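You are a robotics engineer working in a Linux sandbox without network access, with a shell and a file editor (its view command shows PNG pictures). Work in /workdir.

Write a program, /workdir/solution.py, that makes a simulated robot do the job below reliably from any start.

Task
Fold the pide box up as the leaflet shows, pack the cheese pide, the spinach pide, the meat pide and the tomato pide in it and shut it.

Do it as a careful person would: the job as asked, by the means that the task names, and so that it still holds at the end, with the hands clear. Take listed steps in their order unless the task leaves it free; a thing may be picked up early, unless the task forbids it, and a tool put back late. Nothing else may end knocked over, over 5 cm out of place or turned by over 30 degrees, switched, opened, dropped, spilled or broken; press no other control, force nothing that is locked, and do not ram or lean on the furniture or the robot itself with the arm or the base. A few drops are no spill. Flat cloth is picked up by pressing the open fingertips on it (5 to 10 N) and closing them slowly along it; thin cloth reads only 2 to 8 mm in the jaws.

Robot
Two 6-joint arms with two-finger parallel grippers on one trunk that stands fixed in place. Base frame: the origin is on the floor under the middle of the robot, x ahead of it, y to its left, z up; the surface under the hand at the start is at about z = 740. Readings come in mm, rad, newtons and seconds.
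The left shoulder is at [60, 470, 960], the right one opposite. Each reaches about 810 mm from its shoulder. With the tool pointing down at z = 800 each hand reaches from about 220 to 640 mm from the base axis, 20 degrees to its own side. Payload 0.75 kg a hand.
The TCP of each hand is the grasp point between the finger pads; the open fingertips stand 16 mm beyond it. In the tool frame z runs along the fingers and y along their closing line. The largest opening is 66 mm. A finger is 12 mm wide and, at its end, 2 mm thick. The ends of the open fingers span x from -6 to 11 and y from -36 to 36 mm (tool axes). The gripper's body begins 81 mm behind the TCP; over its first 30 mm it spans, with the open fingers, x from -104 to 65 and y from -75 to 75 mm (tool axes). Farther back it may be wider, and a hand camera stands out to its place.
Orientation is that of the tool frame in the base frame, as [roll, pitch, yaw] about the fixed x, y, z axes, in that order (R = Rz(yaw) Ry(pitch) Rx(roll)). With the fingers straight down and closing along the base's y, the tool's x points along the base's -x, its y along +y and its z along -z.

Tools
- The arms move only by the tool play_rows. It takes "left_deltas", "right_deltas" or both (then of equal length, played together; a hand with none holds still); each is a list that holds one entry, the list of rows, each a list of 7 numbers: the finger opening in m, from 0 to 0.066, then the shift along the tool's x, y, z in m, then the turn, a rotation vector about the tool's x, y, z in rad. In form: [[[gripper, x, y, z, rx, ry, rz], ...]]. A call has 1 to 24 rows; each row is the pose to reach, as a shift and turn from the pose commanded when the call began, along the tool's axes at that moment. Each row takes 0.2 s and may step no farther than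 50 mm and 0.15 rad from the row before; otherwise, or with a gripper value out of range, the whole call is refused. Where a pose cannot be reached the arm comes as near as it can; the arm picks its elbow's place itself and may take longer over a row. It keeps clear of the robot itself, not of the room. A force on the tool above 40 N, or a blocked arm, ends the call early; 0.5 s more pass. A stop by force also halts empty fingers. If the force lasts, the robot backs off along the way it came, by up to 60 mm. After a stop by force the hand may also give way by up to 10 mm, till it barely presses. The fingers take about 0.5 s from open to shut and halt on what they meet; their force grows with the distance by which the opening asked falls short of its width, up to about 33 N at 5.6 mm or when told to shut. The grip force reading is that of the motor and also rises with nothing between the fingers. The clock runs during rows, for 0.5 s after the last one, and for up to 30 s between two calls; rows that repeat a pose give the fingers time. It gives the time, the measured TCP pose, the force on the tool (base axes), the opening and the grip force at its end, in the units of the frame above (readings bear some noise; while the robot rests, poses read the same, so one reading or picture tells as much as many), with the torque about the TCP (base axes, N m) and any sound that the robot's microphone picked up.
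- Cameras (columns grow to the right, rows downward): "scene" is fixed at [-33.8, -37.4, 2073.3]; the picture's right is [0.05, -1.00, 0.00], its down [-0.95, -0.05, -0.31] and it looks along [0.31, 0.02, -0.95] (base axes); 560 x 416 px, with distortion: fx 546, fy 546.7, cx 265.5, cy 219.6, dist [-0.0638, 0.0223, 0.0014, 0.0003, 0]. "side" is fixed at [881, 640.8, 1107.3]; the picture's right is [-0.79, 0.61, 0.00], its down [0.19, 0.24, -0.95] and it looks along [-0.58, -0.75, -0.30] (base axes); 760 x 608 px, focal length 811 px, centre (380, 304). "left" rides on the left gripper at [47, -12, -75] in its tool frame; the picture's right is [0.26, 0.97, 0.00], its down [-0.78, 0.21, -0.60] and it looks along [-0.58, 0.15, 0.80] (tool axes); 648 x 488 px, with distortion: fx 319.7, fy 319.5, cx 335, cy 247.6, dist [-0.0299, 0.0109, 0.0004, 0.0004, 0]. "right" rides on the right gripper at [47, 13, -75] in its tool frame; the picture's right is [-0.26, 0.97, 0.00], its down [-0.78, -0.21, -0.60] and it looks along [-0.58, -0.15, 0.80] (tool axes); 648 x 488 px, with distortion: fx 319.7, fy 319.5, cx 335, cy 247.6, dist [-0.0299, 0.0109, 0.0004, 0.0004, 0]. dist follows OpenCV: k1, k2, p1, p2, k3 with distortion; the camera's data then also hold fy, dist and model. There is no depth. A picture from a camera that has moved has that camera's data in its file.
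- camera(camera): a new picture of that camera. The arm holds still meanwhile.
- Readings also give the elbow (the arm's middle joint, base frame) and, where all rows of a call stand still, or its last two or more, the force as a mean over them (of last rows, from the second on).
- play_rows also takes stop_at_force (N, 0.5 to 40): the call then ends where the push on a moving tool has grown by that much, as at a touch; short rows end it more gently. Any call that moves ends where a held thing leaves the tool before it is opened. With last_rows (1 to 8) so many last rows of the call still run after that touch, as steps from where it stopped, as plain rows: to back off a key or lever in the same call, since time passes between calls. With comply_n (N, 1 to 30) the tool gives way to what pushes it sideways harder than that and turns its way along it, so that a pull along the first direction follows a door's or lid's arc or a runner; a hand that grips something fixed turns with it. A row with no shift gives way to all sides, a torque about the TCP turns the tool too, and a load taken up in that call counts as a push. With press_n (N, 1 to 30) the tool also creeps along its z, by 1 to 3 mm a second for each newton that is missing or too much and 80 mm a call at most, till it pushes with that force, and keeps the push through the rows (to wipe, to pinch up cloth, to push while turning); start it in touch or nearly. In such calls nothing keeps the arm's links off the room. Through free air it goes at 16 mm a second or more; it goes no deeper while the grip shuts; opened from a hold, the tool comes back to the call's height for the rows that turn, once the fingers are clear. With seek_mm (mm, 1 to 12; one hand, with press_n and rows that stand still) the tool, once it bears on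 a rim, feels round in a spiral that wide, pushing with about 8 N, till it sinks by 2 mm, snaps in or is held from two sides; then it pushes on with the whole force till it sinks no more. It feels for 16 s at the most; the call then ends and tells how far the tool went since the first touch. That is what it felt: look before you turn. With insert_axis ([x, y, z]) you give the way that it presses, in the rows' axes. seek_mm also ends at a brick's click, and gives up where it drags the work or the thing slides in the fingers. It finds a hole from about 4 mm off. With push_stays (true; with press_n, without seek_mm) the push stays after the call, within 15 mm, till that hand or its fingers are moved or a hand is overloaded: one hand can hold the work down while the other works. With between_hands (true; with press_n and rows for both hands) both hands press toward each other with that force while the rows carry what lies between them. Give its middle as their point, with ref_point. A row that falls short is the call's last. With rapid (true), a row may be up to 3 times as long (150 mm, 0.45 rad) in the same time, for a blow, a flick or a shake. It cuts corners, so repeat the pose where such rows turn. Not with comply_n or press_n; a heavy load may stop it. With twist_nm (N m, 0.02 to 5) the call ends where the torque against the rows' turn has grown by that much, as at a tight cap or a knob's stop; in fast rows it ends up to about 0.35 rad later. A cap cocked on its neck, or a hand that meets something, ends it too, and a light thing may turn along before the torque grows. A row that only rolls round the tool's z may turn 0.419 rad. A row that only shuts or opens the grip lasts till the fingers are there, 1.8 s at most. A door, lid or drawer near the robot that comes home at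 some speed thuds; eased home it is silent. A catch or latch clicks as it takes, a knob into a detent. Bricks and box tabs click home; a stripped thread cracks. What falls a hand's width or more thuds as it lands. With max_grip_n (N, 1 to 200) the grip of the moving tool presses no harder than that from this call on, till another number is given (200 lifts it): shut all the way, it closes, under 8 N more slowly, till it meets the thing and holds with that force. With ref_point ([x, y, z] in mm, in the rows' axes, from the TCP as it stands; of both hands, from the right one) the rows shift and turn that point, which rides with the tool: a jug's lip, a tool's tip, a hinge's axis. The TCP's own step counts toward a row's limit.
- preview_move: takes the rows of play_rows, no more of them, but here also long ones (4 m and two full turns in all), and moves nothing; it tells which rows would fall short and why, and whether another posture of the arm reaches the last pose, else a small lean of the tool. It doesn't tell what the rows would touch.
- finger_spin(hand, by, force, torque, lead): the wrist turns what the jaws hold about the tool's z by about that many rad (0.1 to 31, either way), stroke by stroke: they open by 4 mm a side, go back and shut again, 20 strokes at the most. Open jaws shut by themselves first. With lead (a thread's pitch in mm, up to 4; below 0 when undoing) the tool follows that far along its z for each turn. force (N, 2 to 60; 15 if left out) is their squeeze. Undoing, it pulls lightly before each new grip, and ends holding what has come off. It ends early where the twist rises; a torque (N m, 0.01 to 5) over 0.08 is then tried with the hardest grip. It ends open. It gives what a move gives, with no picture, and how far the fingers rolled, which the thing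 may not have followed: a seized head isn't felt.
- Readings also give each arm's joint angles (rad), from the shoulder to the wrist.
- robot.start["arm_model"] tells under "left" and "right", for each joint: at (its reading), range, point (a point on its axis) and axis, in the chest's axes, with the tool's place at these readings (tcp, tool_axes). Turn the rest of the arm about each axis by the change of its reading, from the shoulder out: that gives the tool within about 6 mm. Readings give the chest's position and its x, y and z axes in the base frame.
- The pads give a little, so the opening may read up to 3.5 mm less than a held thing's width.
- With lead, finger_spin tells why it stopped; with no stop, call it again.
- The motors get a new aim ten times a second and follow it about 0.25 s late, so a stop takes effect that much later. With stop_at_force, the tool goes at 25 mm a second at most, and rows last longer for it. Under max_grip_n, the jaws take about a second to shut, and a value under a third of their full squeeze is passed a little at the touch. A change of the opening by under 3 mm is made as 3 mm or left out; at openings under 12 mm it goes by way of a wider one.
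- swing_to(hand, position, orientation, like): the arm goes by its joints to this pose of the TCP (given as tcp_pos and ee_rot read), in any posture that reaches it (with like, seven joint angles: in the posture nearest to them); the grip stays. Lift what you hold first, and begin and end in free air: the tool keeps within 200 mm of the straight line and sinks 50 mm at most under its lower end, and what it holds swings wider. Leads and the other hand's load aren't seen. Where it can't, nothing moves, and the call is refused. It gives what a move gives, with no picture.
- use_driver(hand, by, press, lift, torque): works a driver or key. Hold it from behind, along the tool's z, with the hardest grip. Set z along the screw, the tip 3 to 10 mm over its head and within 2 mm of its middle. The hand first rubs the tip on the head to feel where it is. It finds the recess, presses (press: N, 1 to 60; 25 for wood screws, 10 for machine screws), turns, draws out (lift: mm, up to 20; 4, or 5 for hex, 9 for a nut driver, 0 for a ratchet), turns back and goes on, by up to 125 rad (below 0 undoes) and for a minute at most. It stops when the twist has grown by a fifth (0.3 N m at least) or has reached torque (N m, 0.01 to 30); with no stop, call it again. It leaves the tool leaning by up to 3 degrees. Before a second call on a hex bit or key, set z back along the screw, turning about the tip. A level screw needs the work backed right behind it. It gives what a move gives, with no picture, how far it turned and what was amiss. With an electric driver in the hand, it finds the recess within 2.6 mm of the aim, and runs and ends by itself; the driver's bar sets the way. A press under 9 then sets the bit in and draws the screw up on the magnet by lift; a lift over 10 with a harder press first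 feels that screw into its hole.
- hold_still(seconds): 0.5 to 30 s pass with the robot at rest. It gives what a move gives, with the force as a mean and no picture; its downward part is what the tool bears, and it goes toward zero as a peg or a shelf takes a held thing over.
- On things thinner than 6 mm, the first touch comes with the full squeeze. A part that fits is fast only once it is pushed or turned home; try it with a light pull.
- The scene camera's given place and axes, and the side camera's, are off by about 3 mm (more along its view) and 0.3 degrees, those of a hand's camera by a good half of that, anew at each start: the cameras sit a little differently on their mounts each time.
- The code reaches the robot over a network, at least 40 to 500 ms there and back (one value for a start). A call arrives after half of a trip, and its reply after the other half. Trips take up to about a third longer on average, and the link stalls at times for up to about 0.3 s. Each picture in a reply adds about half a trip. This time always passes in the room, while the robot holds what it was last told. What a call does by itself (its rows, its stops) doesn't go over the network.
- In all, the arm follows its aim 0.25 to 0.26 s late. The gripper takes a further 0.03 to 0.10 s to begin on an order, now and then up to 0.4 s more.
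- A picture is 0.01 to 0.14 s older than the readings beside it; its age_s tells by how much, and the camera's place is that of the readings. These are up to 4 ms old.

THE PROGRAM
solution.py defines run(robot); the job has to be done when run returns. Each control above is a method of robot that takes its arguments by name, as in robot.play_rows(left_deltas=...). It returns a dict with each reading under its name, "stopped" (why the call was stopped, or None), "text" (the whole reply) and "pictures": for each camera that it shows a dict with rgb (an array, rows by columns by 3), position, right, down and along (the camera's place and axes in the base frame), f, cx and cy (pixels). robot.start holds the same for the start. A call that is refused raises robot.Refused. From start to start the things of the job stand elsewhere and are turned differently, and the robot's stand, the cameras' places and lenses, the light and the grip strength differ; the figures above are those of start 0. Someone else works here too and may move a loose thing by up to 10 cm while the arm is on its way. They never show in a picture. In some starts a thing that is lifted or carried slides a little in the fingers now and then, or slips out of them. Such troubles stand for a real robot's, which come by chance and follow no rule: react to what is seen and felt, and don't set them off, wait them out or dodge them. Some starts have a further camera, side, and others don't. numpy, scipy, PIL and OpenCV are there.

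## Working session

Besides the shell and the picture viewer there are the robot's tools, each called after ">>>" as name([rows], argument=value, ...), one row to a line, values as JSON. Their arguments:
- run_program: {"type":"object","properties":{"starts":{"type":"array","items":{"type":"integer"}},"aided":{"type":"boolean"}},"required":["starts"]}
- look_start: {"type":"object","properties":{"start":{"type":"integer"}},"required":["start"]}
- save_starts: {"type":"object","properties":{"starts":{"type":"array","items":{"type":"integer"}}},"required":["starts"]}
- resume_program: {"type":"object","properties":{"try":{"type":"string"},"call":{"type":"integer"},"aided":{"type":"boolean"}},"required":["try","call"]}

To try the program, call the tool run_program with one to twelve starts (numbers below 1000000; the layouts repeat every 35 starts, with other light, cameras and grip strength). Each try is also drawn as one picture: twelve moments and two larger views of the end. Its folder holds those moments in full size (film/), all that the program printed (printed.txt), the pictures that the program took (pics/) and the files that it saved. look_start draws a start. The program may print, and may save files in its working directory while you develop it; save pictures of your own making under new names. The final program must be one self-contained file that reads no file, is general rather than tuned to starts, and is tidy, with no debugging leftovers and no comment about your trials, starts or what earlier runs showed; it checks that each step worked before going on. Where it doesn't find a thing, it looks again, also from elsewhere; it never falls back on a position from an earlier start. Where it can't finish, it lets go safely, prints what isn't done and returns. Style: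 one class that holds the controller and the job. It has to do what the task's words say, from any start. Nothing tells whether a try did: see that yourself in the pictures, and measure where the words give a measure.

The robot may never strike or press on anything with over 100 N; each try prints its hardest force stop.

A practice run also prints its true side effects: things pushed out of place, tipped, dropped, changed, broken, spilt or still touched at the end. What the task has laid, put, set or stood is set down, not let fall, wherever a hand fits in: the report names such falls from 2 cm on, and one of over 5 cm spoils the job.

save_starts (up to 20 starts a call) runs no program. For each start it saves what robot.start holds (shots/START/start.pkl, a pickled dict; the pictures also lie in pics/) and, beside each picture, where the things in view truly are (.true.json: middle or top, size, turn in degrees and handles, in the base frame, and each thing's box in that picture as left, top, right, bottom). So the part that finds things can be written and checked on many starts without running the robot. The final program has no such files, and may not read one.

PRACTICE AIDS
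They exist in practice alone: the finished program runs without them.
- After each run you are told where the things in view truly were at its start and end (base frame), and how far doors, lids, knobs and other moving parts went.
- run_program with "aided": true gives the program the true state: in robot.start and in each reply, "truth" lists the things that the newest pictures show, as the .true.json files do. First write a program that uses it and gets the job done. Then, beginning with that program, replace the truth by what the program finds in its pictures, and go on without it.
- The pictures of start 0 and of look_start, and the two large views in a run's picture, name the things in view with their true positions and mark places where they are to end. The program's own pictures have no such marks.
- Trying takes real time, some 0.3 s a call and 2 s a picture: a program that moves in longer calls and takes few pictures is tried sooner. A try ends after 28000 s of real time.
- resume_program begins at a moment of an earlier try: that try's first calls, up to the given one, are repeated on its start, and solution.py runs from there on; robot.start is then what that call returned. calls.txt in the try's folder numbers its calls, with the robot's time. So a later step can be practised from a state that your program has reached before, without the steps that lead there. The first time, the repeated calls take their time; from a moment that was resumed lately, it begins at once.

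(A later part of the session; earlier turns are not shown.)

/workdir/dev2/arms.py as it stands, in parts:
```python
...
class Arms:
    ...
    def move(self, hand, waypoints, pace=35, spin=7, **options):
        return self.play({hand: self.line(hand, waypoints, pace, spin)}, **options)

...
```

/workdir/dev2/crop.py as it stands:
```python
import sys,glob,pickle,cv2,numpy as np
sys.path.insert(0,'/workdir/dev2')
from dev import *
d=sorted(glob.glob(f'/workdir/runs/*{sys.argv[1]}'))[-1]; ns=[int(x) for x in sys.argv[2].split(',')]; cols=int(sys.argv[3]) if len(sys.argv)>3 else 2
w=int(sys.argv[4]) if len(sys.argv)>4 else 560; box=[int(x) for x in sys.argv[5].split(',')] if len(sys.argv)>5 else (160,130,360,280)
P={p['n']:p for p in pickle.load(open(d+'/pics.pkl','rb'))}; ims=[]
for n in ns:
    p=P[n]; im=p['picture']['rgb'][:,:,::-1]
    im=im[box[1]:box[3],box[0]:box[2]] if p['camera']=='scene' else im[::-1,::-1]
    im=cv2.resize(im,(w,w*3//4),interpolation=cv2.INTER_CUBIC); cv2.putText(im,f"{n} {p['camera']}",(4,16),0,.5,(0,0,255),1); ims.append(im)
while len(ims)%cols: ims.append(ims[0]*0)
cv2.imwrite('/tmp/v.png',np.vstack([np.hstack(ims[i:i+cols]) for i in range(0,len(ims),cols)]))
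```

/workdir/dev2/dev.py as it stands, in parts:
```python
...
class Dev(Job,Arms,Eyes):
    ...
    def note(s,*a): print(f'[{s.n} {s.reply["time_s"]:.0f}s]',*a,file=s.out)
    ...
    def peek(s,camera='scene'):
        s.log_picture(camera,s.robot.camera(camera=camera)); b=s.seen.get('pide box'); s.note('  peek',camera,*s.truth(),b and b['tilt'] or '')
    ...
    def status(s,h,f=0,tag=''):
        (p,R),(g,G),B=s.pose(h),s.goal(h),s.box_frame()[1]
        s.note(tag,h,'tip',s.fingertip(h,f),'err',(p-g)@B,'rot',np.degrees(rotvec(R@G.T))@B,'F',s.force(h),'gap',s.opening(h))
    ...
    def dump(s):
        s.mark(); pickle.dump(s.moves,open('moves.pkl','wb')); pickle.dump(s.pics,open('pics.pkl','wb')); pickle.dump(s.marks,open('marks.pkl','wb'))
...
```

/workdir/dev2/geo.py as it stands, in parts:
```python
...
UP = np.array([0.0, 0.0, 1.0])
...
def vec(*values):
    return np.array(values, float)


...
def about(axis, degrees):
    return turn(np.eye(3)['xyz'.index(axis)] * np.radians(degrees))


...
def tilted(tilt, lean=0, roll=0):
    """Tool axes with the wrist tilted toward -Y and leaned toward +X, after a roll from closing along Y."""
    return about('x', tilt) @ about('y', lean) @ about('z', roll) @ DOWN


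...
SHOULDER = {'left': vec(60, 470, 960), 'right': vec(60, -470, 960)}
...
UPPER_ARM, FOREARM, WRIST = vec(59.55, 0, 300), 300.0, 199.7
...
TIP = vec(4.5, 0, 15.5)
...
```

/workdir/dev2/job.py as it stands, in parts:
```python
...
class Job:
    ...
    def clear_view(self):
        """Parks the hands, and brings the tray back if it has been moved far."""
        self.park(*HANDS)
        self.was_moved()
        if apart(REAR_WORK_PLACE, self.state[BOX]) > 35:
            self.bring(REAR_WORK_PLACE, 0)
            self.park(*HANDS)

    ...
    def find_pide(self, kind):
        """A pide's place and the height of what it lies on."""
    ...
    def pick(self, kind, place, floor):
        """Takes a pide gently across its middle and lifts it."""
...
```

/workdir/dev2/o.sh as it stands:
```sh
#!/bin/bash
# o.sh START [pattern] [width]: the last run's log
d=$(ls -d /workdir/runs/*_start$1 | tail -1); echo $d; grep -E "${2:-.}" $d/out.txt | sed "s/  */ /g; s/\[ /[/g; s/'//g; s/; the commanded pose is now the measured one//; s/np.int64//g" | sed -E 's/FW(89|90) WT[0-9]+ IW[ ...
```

View /tmp/v.png

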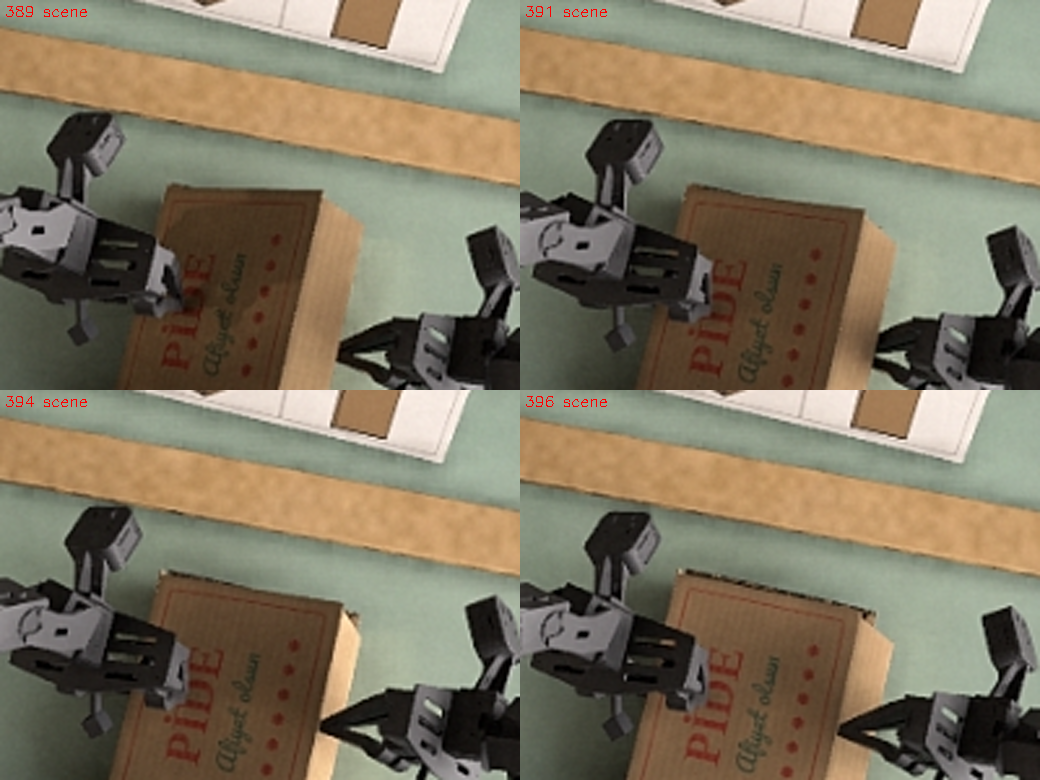

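```bash
cd /workdir/dev2; for s in 1 3 5 6 7 8; do d=$(ls -d ../runs/*_start$s | tail -1); echo "== $s"; sed -n '/MARK creased front/,/MARK fold and lock/p' $d/out.txt | sed "s/  */ /g; s/\[ /[/g; s/'//g; s/np.int64//g" | sed -E 's/ (ns|fs|nfe|ffe|nbe|fbe)(89|90|91)//g; s/ rot \[[^]]*\]//; s/peek right \[[^]]*\]/peek/' | grep -E "rolled|squeezed|pulling|pressing|peek|click|SETB|!!" | cut -c1-120; done
```

```text
== 1
[142 247s] !! stopped in row 6 (right hand): the held thing left the tool; the commanded pose is now the measured one []
[147 254s] rolled right tip [38.8 -65.4 27.9] err [2.5 6.3 13.7] F [-7.1 -6.2 13.8] gap 19.5
[148 254s] peek FW90 WT37 IW118 nbe-9 fs86 fbe-9 
[150 260s] squeezed right tip [39.4 -75.9 26.2] err [3.2 2.5 12.6] F [-9. -9.4 13.3] gap 8.8
[151 260s] peek FW91 WT58 IW121 nbe-9 fs88 fbe-9 
[176 341s] pulling right tip [39.3 -78.1 26. ] err [-2.7 -3.5 -5.3] F [1.1 -0.6 -2.9] gap 10.1
[176 341s] pressing left tip [-85.4 -86.3 40. ] err [-5.3 4.4 -12.8] F [-0.8 0.5 27.2] gap 0.0
[177 341s] peek FW90 WT60 IW120 ns88 nbe-9 fs88 fbe-9 
[181 354s] SETBACK fold and lock the front wall the tabs have not clicked
[197 387s] !! stopped in row 5 (right hand): the held thing left the tool; the commanded pose is now the measured one []
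[200 392s] !! stopped in row 5 (right hand): the held thing left the tool; the commanded pose is now the measured one []
[203 396s] !! stopped in row 4 (right hand): the held thing left the tool; the commanded pose is now the measured one []
[205 397s] rolled right tip [37.5 -77.3 16.9] err [1.5 -1. 2.5] F [-3.1 -5.8 1.8] gap 10.9
[206 397s] peek FW90 WT57 IW120 nbe-9 fs88 fbe-9 
[207 399s] squeezed right tip [37.9 -79.6 16.2] err [1.9 -1.2 2.6] F [-4.3 -5.6 3.4] gap 9.1
[208 399s] peek FW91 WT59 IW120 nbe-9 fs88 fbe-9 
[215 414s] !! None [heard: click, click]
[215 414s] pulling right tip [43.5 -84.3 14.3] err [0.1 -1. -5.1] F [2.6 -0.8 10.3] gap 9.9
[215 414s] pressing left tip [-80.4 -91.3 53.3] err [-0.3 -0.4 -0. ] F [-0.8 -0.1 30. ] gap 0.0
[216 414s] peek FW90 WT80 IW100 nbe-9 
== 3
[136 238s] rolled right tip [38.2 -67. 22.5] err [2. 4.7 8.3] F [-7. -6.1 13.1] gap 19.8
[137 238s] peek FW90 WT42 IW117 ns86 nbe-8 fs86 fbe-8 
[138 240s] squeezed right tip [38.6 -77.2 20.3] err [2.6 1. 6.7] F [-7.7 -8. 11.3] gap 9.4
[139 240s] peek FW91 WT57 IW122 ns88 nbe-8 fs88 fbe-8 
[145 252s] !! None [heard: click, click]
[145 252s] pulling right tip [45.4 -84.3 18.1] err [-0.3 -1.1 -5.8] F [1.5 2.1 11.7] gap 10.7
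[145 252s] pressing left tip [-75.1 -90.1 52.9] err [4.9 0.9 -0.5] F [3.8 1.2 29.5] gap 0.0
[146 252s] peek FW90 WT80 IW101 nbe-8 fbe-8 
== 5
[143 268s] rolled right tip [38.7 -71.6 24.2] err [2.6 2.3 9.9] F [-10.2 -11. 16.4] gap 15.4
[144 268s] peek FW90 WT42 IW124 nbe-9 fs87 fbe-9 
[145 269s] squeezed right tip [38.8 -78. 21.6] err [2.7 0.3 7.9] F [-9.1 -10.9 13.3] gap 9.0
[146 269s] peek FW91 WT56 IW122 nbe-9 fs88 fbe-9 
[158 305s] !! None [heard: click, click]
[158 305s] pulling right tip [40.9 -85.9 20.5] err [-1.5 -5.6 -4.5] F [3.3 -0.1 1. ] gap 9.5
[158 305s] pressing left tip [-80.1 -92.4 55. ] err [-0. -1.5 1.6] F [0.1 -1.8 32.2] gap 0.0
[159 305s] peek FW90 WT80 IW101 nbe-9 fbe-9 
== 6
[142 264s] rolled right tip [36.7 -74.7 22. ] err [0.6 1. 7.5] F [-5.2 -6.9 9.8] gap 11.8
[143 264s] peek FW90 WT50 IW123 nbe-10 fs87 fbe-9 
[144 265s] squeezed right tip [36.6 -77.8 20.7] err [0.6 0.5 7. ] F [-7.8 -9.6 12.2] gap 9.0
[145 265s] peek FW91 WT58 IW122 nbe-10 fs88 fbe-9 
[153 286s] !! None [heard: click, click]
[153 286s] pulling right tip [35. -84.4 18.7] err [-1.4 -2.5 -2.3] F [7.7 4.6 3.6] gap 10.0
[153 286s] pressing left tip [-79.5 -91. 52.5] err [0.6 -0. -0.8] F [-0.4 0.8 31.1] gap 0.0
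[154 286s] peek FW90 WT80 IW100 nbe-9 fbe-9 
== 7
[132 277s] !! stopped in row 6 (right hand): the held thing left the tool; the commanded pose is now the measured one []
[133 279s] !! stopped in row 1 (right hand): the held thing left the tool; the commanded pose is now the measured one []
[139 288s] rolled right tip [37.5 -67. 23.8] err [1.4 6.1 9.5] F [-5.5 -5. 9.8] gap 16.8
[140 288s] peek FW90 WT38 IW124 ns87 fs87 fbe-6 
[142 294s] squeezed right tip [37.8 -74.9 20.7] err [1.6 3.4 7.1] F [-5.3 -5.8 7.7] gap 9.2
[143 294s] peek FW91 WT59 IW120 ns88 fs88 fbe-6 
[156 335s] !! None [heard: click, click]
[156 335s] pulling right tip [38.4 -85.4 20.5] err [-4.7 -6.3 -6.1] F [0.5 0.2 -2.1] gap 9.9
[156 335s] pressing left tip [-78.7 -91.3 49.6] err [1.3 -0.4 -3.6] F [0.6 -2.3 27.9] gap 0.0
[157 335s] peek FW90 WT80 IW101 fbe-6 
== 8
[147 255s] !! stopped in row 6 (right hand): the held thing left the tool; the commanded pose is now the measured one []
[152 261s] rolled right tip [38.6 -62.2 26.2] err [2.4 7.6 12. ] F [-7.1 -5.3 11.9] gap 23.2
[153 261s] peek FW90 WT32 IW118 fs86 
[158 277s] squeezed right tip [39.2 -75.5 21. ] err [3. 2.7 7.5] F [-3.1 -6.7 7.3] gap 9.4
[159 277s] peek FW91 WT57 IW122 fs88 
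[164 285s] !! stopped in row 1 (left hand): the force on the tool passed its limit at 40 N (the readings are from after 
[165 286s] SETBACK fold and lock the front wall stopped in row 1 (left hand): the force on the tool passed its limit at 
[170 296s] !! None [heard: thud]
[195 332s] !! stopped in row 6 (right hand): the held thing left the tool; the commanded pose is now the measured one []
[200 339s] rolled right tip [38.1 -76.1 21.2] err [2. -0.2 6.8] F [-6.1 -9.7 8.6] gap 11.5
[201 339s] peek FW90 WT55 IW120 fs88 
[202 341s] squeezed right tip [38.4 -78.7 20.9] err [2.3 -0.5 7.2] F [-8.1 -9.9 9.9] gap 9.2
[203 341s] peek FW90 WT60 IW120 fs88 
[214 371s] !! None [heard: click, click]
[214 371s] pulling right tip [37.2 -88.3 20.5] err [-2.3 -7.1 -3.8] F [2.8 0.7 0.6] gap 9.9
[214 371s] pressing left tip [-80.6 -92.2 54. ] err [-0.6 -1.3 0.6] F [-0.6 -0.7 30.9] gap 0.0
[215 371s] peek FW90 WT80 IW101 
```

```bash
cd /workdir/dev2; sed -n '/MARK pack the cheese/,$p' ../runs/068_start6/out.txt | sed "s/  */ /g; s/\[ /[/g; s/'//g; s/np.int64//g" | grep -v -E "swept|CHECK|MARK|settle" | head -24 | cut -c1-170; grep -h "left the tool" ../runs/068_start*/out.txt | wc -l;  grep -h "lifted\|name" ../runs/068_start*/out.txt | grep -o "tilt.: [0-9]*" | sort | uniq -c
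```

```text
[301 585s] pide spinach scene 0.83 floor 752 [602. 54. 2.] in box [259.7 69. 1.7] err [2. -4. 0.] ([752.0, 773.0], 0)
[301 585s] bare 0.0
[301 585s] grip left 35.4 18.200000000000003 11.900000000000002 562.8458258470084
[303 592s] pide spinach left 0.73 floor 752 [598. 61. 1.] in box [255.7 76. 0.7] err [-2. 3. -1.] ([752.0, 773.0], 0)
[305 593s] pide spinach left 0.58 floor 752 [597. 62. 2.] in box [254.7 77. 1.7] err [-3. 4. 0.] ([752.0, 773.0], 0)
[307 595s] pide spinach left 0.53 floor 752 [597. 63. 2.] in box [254.7 78. 1.7] err [-3. 5. 0.] ([752.0, 773.0], 0)
[311 599s] at pide left tip [254.1 80.4 19.1] err [-0.6 2.3 -3.2] rot [0.3 0.2 0. ] F [-5.9 3. 1.5] gap 58.2
[312 602s] has pide left tip [256.2 79.4 22.2] err [1.4 1.4 -0.2] rot [0.1 -0.1 0.1] F [-0.4 -1.2 0.1] gap 35.0
[312 602s] 3.2
[313 605s] !! stopped in row 7 (left hand): the held thing left the tool; the commanded pose is now the measured one []
[313 605s] SETBACK pack the spinach pide it has slipped out of the jaws
[323 618s] pide spinach scene 0.18 floor 752 [632. 132. 19.] in box [290. 146.9 18.7] err [18. 40. -9.] ([743.0, 802.0], 103)
[324 623s] lost command left [-7.1 -8.5 3.8 -1. -8. -17.7]
[325 623s] pide spinach left 0.15 floor 752 [440. 22. 17.] in box [97.6 37.7 16.7] err [-174. -70. -11.] ([743.0, 802.0], 103)
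[327 625s] pide spinach left 0.21 floor 752 [429. -35. 14.] in box [86.3 -19.2 13.7] err [-185. -127. -14.] ([743.0, 802.0], 103)
[328 628s] lost command left [-7.7 24.8 -18.2 -0.5 -0.7 -8.8]
[330 630s] pide spinach right 0.17 floor 752 [399. -91. -90.] in box [56.1 -75.1 89.7] err [-215. -183. 62.] ([743.0, 802.0], 103)
[332 632s] pide spinach right 0.21 floor 752 [635. -177. 6.] in box [291.7 -162.1 5.7] err [21. -269. -22.] ([743.0, 802.0], 103)
[333 635s] lost command right [-3.2 11.9 -6.9 3.4 -14.9 -4.5]
[333 635s] SETBACK pack the spinach pide it is not in sight
[338 641s] lost command left [13.1 -16.6 7.2 -2.6 5.9 12.3]
[338 641s] lost command right [7.8 -13.4 7.2 -3.7 7.4 11.8]
[343 645s] pide spinach scene 0.18 floor 752 [632. 132. 19.] in box [290. 146.9 18.7] err [18. 40. -9.] ([743.0, 802.0], 103)
[345 650s] pide spinach left 0.14 floor 752 [440. 22. 20.] in box [97.6 37.7 19.7] err [-174. -70. -8.] ([743.0, 802.0], 103)
10
     10 tilt': 0
     10 tilt': 1
      1 tilt': 5
```

```bash
cd /workdir/dev2; python - <<'EOF'
import sys,pickle; sys.path.insert(0,'/workdir/dev2')
from dev import *
P={p['n']:p for p in pickle.load(open('/workdir/runs/068_start6/pics.pkl','rb'))}
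print([(n,P[n]['camera']) for n in P if 300<n<335])
print(P[323]['seen']['spinach pide'])
print([ (k,v['centre'],v['size'],v['yaw']) for k,v in P[323]['seen'].items() if 'box' not in k])
EOF
python crop.py 068_start6 301,307,323,327 2 520 130,40,370,220; grep -n "31[0-9]\b" ../runs/068_start6/calls.txt | head -5; sed -n 335,350p ../runs/068_start6/calls.txt | cut -c1-200
```

```text
[(301, 'scene'), (303, 'left'), (305, 'left'), (307, 'left'), (319, 'scene'), (320, 'scene'), (322, 'scene'), (323, 'scene'), (325, 'left'), (327, 'left'), (330, 'right'), (332, 'right')]
{'name': 'spinach pide', 'centre': [614.0, 92.0, 772.0], 'size': [124.0, 42.0, 21.0], 'yaw': -62.0, 'tilt': 103, 'foot_top_z': [743.0, 802.0]}
[('cheese pide', [415.0, -14.0, 754.0], [124.0, 42.0, 22.0], -87.0), ('spinach pide', [614.0, 92.0, 772.0], [124.0, 42.0, 21.0], -62.0), ('meat pide', [612.0, -96.0, 762.0], [124.0, 42.0, 21.0], -84.0), ('tomato pide', [624.0, -249.0, 763.0], [124.0, 42.0, 21.0], -89.0), ('mosaic lamp shade', [470.0, 650.0, 799.0], [108.0, 108.0, 118.0], -90.0)]
166:166 310.1 s play_rows
167:167 311.2 s play_rows
168:168 313.6 s play_rows
169:169 318.3 s play_rows
170:170 318.5 s camera
335 637.2 s play_rows
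336 638.5 s play_rows
337 639.5 s play_rows
338 640.6 s play_rows
339 640.8 s camera
340 643.7 s camera
341 644.7 s play_rows
342 644.9 s camera
343 647.9 s camera
344 649.7 s play_rows
345 649.9 s camera
346 652.0 s play_rows
347 652.2 s camera
348 655.1 s play_rows
349 656.6 s play_rows
350 656.9 s camera
```

View /tmp/v.png

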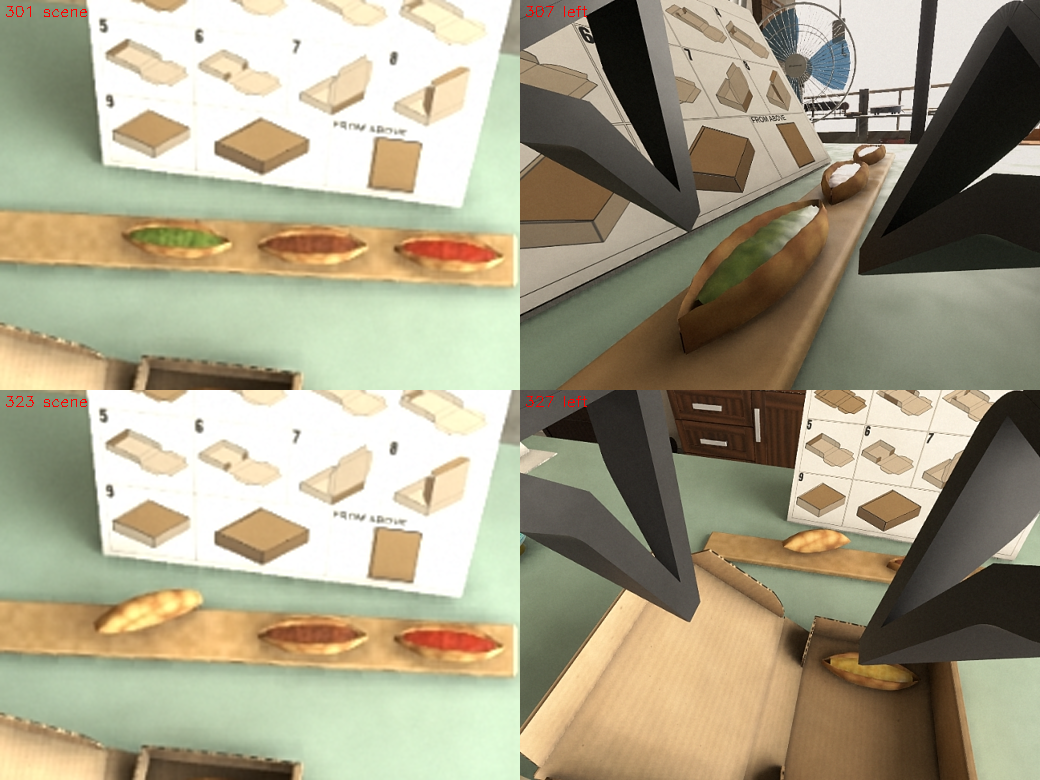

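```bash
cd /workdir/dev2; grep -h -B9 "slipped out" ../runs/059_start17/out.txt ../runs/063_start29/out.txt | grep -E "grip|has pide|at pide|left the tool" | cut -c1-150;  grep -h -B12 "left the tool" ../runs/059_start17/out.txt | grep -E "grip|has pide|at pide|left the tool" | tail -4| cut -c1-150; grep -h "  grip" ../runs/068*/out.txt | awk '{printf "%s %d %d %d; ",$4,$5,$6,$7}'; grep "MARK pack the cheese" ../runs/068_start6/out.txt
cat > ../solution.py <<'EOT'
import sys; sys.path.insert(0,'/workdir/dev2')
from dev import *
class T(Dev):
    def carry(s,hand,waypoints,pace):
        over=s.way_back[1]
        for h in (6,15,27,40,53,66):
            ok=s.move(hand,[over(h,0)],12,carrying=True); s.status(hand,0,f'h {h}'); s.peek(hand); s.note(s.seen.get('spinach pide'),s.reply[hand+'_grasp_force'])
            if not ok: break
def run(robot):
    a=T(robot,resume=('068_start6','pack the cheese pide'))
    try:
        a.clear_view(); a.pick('spinach',*a.find_pide('spinach'))
    finally: a.dump()
EOT
```

```text
[332 657s] at pide right tip [279.3 -40.1  26. ] err [-0.3  1.3  1.6] rot [0.1 0.1 0.2] F [-7.2 -4.8 -0.9] gap 58.0
[333 661s] has pide right tip [280.7 -40.5  26.8] err [1.  0.9 2.3] rot [ 0.2 -0.2  0.2] F [ 4.4  3.3 -0.3] gap 36.4
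[334 664s]    !! stopped in row 7 (right hand): the held thing left the tool; the commanded pose is now the measured one []
[334 664s] SETBACK pack the meat pide it has slipped out of the jaws
[85 149s]    !! stopped in row 11 (right hand): the held thing left the tool; the commanded pose is now the measured one []
[304 578s] at pide left tip [232.1  47.4  20.3] err [ 0.3 -0.7 -1.4] rot [ 0.2  0.  -0. ] F [-4.2  4.5  0.7] gap 58.1
[305 580s] has pide left tip [231.9  47.4  20.6] err [ 0.2 -0.7 -1.1] rot [ 0.2  0.  -0.2] F [ 2.2 -1.1 -0.6] gap 42.6
[306 583s]    !! stopped in row 7 (left hand): the held thing left the tool; the commanded pose is now the measured one []
left 20 0 -10; left 31 0 -10; right 27 0 -9; right 20 0 -4; left 20 0 -3; left 20 0 -1; right 35 13 8; right 20 0 0; left 20 0 -3; left 28 0 -4; right 34 5 -1; right 20 0 -6; left 20 0 0; left 35 18 11; left 20 0 -9; left 20 0 -9; right 34 7 -1; right 20 0 -10; left 20 0 0; left 34 2 1; right 34 10 6; right 20 0 0; [298 581s] MARK pack the cheese pide 298
```

>>> resume_program(try="068_start6", call=298, aided=true)

```text
start 6: the program ran to its end; ended at 612 s after 27 calls; force stops 0; side effects: pide is still touched; picture: runs/069_start6/film.png
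truly, at the start (base frame, mm): pide box middle [383.0, -133.0, 741.0], turned 22.0 degrees; cheese pide middle [588.0, 212.0, 763.0], turned -83.0 degrees; pide box inside top [383.0, -131.0, 743.0], turned 22.0 degrees; spinach pide middle [600.0, 58.0, 762.0], turned -88.0 degrees; meat pide middle [612.0, -96.0, 762.0], turned -84.0 degrees; tomato pide middle [624.0, -249.0, 763.0], turned -89.0 degrees; pide box wall top middle [436.0, -261.0, 741.0], turned to -0.0 degrees (shut 90.0, open 0.0); pide box inner wall middle [446.0, -286.0, 741.0], turned to -0.0 degrees (shut 90.0, open 0.0); pide box front wall middle [425.0, -235.0, 741.0], turned to -0.0 degrees (shut 90.0, open 0.0); pide box right front ear middle [551.0, -185.0, 741.0], turned to -0.0 degrees (shut 90.0, open 0.0); pide box left front ear middle [301.0, -289.0, 741.0], turned to -0.0 degrees (shut 90.0, open 0.0); pide box lid middle [301.0, 67.0, 741.0], turned to -0.0 degrees (shut 90.0, open 0.0); pide box right lid wing middle [416.0, 118.0, 741.0], turned to 0.0 degrees (shut 90.0, open 0.0); pide box lid flap middle [262.0, 160.0, 741.0], turned to 0.0 degrees (shut 90.0, open 0.0); pide box right side middle [509.0, -81.0, 741.0], turned to 0.0 degrees (shut 90.0, open 0.0); pide box left side middle [258.0, -185.0, 741.0], turned to 0.0 degrees (shut 90.0, open 0.0)
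truly, at the end (base frame, mm): pide box middle [344.0, -17.0, 741.0], turned 1.0 degrees; cheese pide middle [415.0, -14.0, 754.0], turned -87.0 degrees; pide box inside top [344.0, -15.0, 743.0], turned 1.0 degrees; spinach pide middle [603.0, 55.0, 829.0], turned -76.0 degrees; meat pide middle [612.0, -96.0, 762.0], turned -84.0 degrees; tomato pide middle [624.0, -249.0, 763.0], turned -89.0 degrees; pide board middle [606.0, -19.0, 746.0], turned -86.0 degrees; pide box right lid wing middle [448.0, 164.0, 839.0], turned to 92.0 degrees (shut 90.0, open 0.0); pide box right side middle [456.0, -15.0, 766.0], turned to 89.1 degrees (shut 90.0, open 0.0); pide box right back ear middle [428.0, 70.0, 766.0], turned to 84.8 degrees (shut 90.0, open 0.0); leaflet middle [784.0, -50.0, 873.0], turned -90.0 degrees; pide box right front ear middle [428.0, -99.0, 766.0], turned to 89.6 degrees (shut 90.0, open 0.0); pide box back wall middle [343.0, 88.0, 757.0], turned to 39.0 degrees (shut 90.0, open 0.0); pide box lid middle [341.0, 171.0, 822.0], turned to -0.6 degrees (shut 90.0, open 0.0); pide box lid flap middle [340.0, 233.0, 893.0], turned to 56.3 degrees (shut 90.0, open 0.0); pide box wall top middle [346.0, -100.0, 790.0], turned to 84.6 degrees (shut 90.0, open 0.0)
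truly, parts that move: pide box wall top turns from 90 (shut) to 0 (open) degrees: -0 at the start, -0.4 to 87.4 on the way, 84.6 at the end; pide box inner wall turns from 90 (shut) to 0 (open) degrees: -0 at the start, -0 to 123.3 on the way, 94.5 at the end; pide box front wall turns from 90 (shut) to 0 (open) degrees: -0 at the start, -0.3 to 90.8 on the way, 89.4 at the end; pide box right front ear turns from 90 (shut) to 0 (open) degrees: -0 at the start, -22.8 to 154.6 on the way, 89.6 at the end; pide box left front ear turns from 90 (shut) to 0 (open) degrees: -0 at the start, -22.5 to 157.3 on the way, 89.6 at the end; pide box lid turns from 90 (shut) to 0 (open) degrees: -0 at the start, -0.8 to 14.3 on the way, -0.6 at the end; pide box right lid wing turns from 90 (shut) to 0 (open) degrees: 0 at the start, 0 to 172 on the way, 92 at the end; pide box lid flap turns from 90 (shut) to 0 (open) degrees: 0 at the start, -17.3 to 110.3 on the way, 56.3 at the end
```

```bash
cd /workdir/dev2; ./o.sh 6 "grip|pide|h [0-9]|!!|name" 170; grep -h " grip " ../runs/059_start17/out.txt
```

```text
/workdir/runs/069_start6
[301 584s] pide spinach scene 0.83 floor 752 [602. 55. 2.] in box [259.7 70. 1.7] err [2. -3. 0.] ([752.0, 773.0], 0)
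[301 584s] grip left 35.2 15.600000000000001 10.200000000000001 567.9688760466476
[303 592s] pide spinach left 0.71 floor 752 [598. 60. 1.] in box [255.7 75. 0.7] err [-2. 2. -1.] ([752.0, 773.0], 0)
[305 593s] pide spinach left 0.57 floor 752 [597. 62. 2.] in box [254.7 77. 1.7] err [-3. 4. 0.] ([752.0, 773.0], 0)
[307 594s] pide spinach left 0.53 floor 752 [597. 63. 3.] in box [254.7 78. 2.7] err [-3. 5. 1.] ([752.0, 773.0], 0)
[311 599s] at pide left tip [255.4 79.2 19.5] err [0.7 1.1 -2.1] rot [0.1 0.1 0.2] F [-6.1 3.2 1.2] gap 58.2
[312 603s] has pide left tip [256.9 79.3 21.2] err [2.1 1.3 -0.5] rot [0. -0.1 0.1] F [-1.9 1.1 0.6] gap 32.3
[313 604s] h 6 left tip [254.3 80.5 24.3] err [-0.3 2.4 -3.3] rot [0.4 0.4 -0.1] F [3.4 -1.6 -1.4] gap 32.6
[314 604s] {name: spinach pide, centre: [601.0, 55.0, 766.0], size: [124.0, 42.0, 21.0], yaw: -77.0, tilt: 1, foot_top_z: [755.0, 777.0]} 5.1
[315 605s] h 15 left tip [255.5 80. 34.2] err [0.8 1.9 -2.4] rot [0.2 0.1 -0.1] F [2.3 -0.6 -0.9] gap 32.6
[316 605s] {name: spinach pide, centre: [602.0, 55.0, 776.0], size: [124.0, 42.0, 21.0], yaw: -77.0, tilt: 1, foot_top_z: [765.0, 786.0]} 5.2
[317 606s] h 27 left tip [254.8 80.8 44.2] err [0.2 2.7 -4.3] rot [0.4 0.5 0. ] F [0.3 -0.1 -1. ] gap 32.6
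[318 606s] {name: spinach pide, centre: [602.0, 55.0, 787.0], size: [124.0, 42.0, 21.0], yaw: -77.0, tilt: 1, foot_top_z: [776.0, 798.0]} 5.0
[319 608s] h 40 left tip [257.2 80.2 63.6] err [2.4 2.1 1.9] rot [0.2 -0.4 0. ] F [0.9 0.7 -0.2] gap 32.6
[320 608s] {name: spinach pide, centre: [604.0, 55.0, 804.0], size: [124.0, 42.0, 21.0], yaw: -77.0, tilt: 2, foot_top_z: [793.0, 815.0]} 5.3
[321 609s] h 53 left tip [257. 81.1 73.6] err [2.2 2.9 -1.1] rot [0.4 -0.2 0.2] F [-1.6 1.5 -2.3] gap 32.6
[322 609s] {name: spinach pide, centre: [603.0, 56.0, 816.0], size: [124.0, 42.0, 21.0], yaw: -76.0, tilt: 2, foot_top_z: [804.0, 827.0]} 5.2
[323 611s] h 66 left tip [257. 80.9 87.1] err [2.2 2.8 -0.5] rot [0.4 -0.2 0.4] F [-0.8 0.6 -1.4] gap 32.6
[324 611s] {name: spinach pide, centre: [603.0, 56.0, 828.0], size: [124.0, 42.0, 21.0], yaw: -76.0, tilt: 2, foot_top_z: [817.0, 840.0]} 5.4
[325 611s] {name: spinach pide, centre: [603.0, 55.0, 829.0], size: [124.0, 42.0, 21.0], yaw: -76.0, tilt: 2, foot_top_z: [817.0, 840.0]}
[268 522s]    grip left 20.0 0.0 0.0 554.3139582006854
[295 567s]    grip left 35.2 15.600000000000001 10.200000000000001 563.4659044847604
```

```bash
cd /workdir/dev2; cat > t11.py <<'EOF'
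from geo import *
import json,glob
SIGN={'left':-1,'right':1}
P=[]
for s in range(35):
    t=json.load(open(glob.glob(f'/workdir/shots/{s}/pics/*scene.true.json')[0]))
    t=t if isinstance(t,list) else t.get('things',t)
    for x in t:
        if x['name'].endswith(' pide'): P.append((s,x['name'][:3],*x['centre'][:2],(x['yaw']+180)%180-90))
print(len(P),max(p[2] for p in P))
def need(p,reach,sk,inc,tl=36):
    axes=about('z',p[4])
    for e in np.linspace(0,2,41):
        tools={h:about('z',-k*sk*e)@about('y',-inc*e)@tilted(k*tl,0,90*k) for h,k in SIGN.items()}
        if min(np.linalg.norm(vec(p[2],p[3],760)-axes@t@(TIP+WRIST*UP)-SHOULDER[h]) for h,t in tools.items())<reach: break
    return e
for reach,sk,inc,tl in ((568,26,17,36),(580,26,17,36),(584,26,17,36),(580,30,10,36),(580,30,0,36),(580,30,0,50),(580,0,20,36)):
    e=np.array([need(p,reach,sk,inc,tl) for p in P]); print(reach,sk,inc,tl,(e>0.2).sum(),(e>.5).sum(),np.round(np.sort(e)[-12:],2))
print(sorted(P,key=lambda p:-need(p,580,26,17))[:10])
EOF
python t11.py
```

```text
140 640.0
568 26 17 36 30 17 [0.65 0.7  0.75 0.85 0.85 0.85 0.85 0.95 0.95 1.05 1.1  2.  ]
580 26 17 36 21 11 [0.5  0.55 0.55 0.55 0.6  0.65 0.65 0.7  0.7  0.7  0.8  0.85]
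584 26 17 36 19 8 [0.4  0.45 0.5  0.5  0.55 0.55 0.6  0.65 0.65 0.65 0.75 0.75]
580 30 10 36 22 13 [0.55 0.65 0.65 0.65 0.75 0.75 0.75 0.85 0.85 0.9  0.95 1.  ]
580 30 0 36 27 18 [0.85 0.95 0.95 1.   1.1  1.15 1.15 1.3  1.3  1.55 1.65 2.  ]
580 30 0 50 14 6 [0.3  0.4  0.45 0.45 0.45 0.5  0.55 0.6  0.6  0.65 0.75 0.85]
580 0 20 36 27 17 [0.7  0.8  0.85 0.9  0.95 0.95 1.   1.   1.05 1.05 1.2  1.25]
[(29, 'mea', 621.0, -52.0, 7.0), (2, 'spi', 637.0, 76.0, -3.0), (2, 'mea', 634.0, -78.0, 1.0), (21, 'spi', 617.0, -51.0, 1.0), (32, 'mea', 583.0, -1.0, 1.0), (14, 'spi', 625.0, 74.0, -3.0), (16, 'spi', 632.0, -80.0, -1.0), (16, 'mea', 630.0, 74.0, 3.0), (14, 'mea', 623.0, -80.0, 1.0), (27, 'mea', 574.0, -2.0, 4.0)]
```

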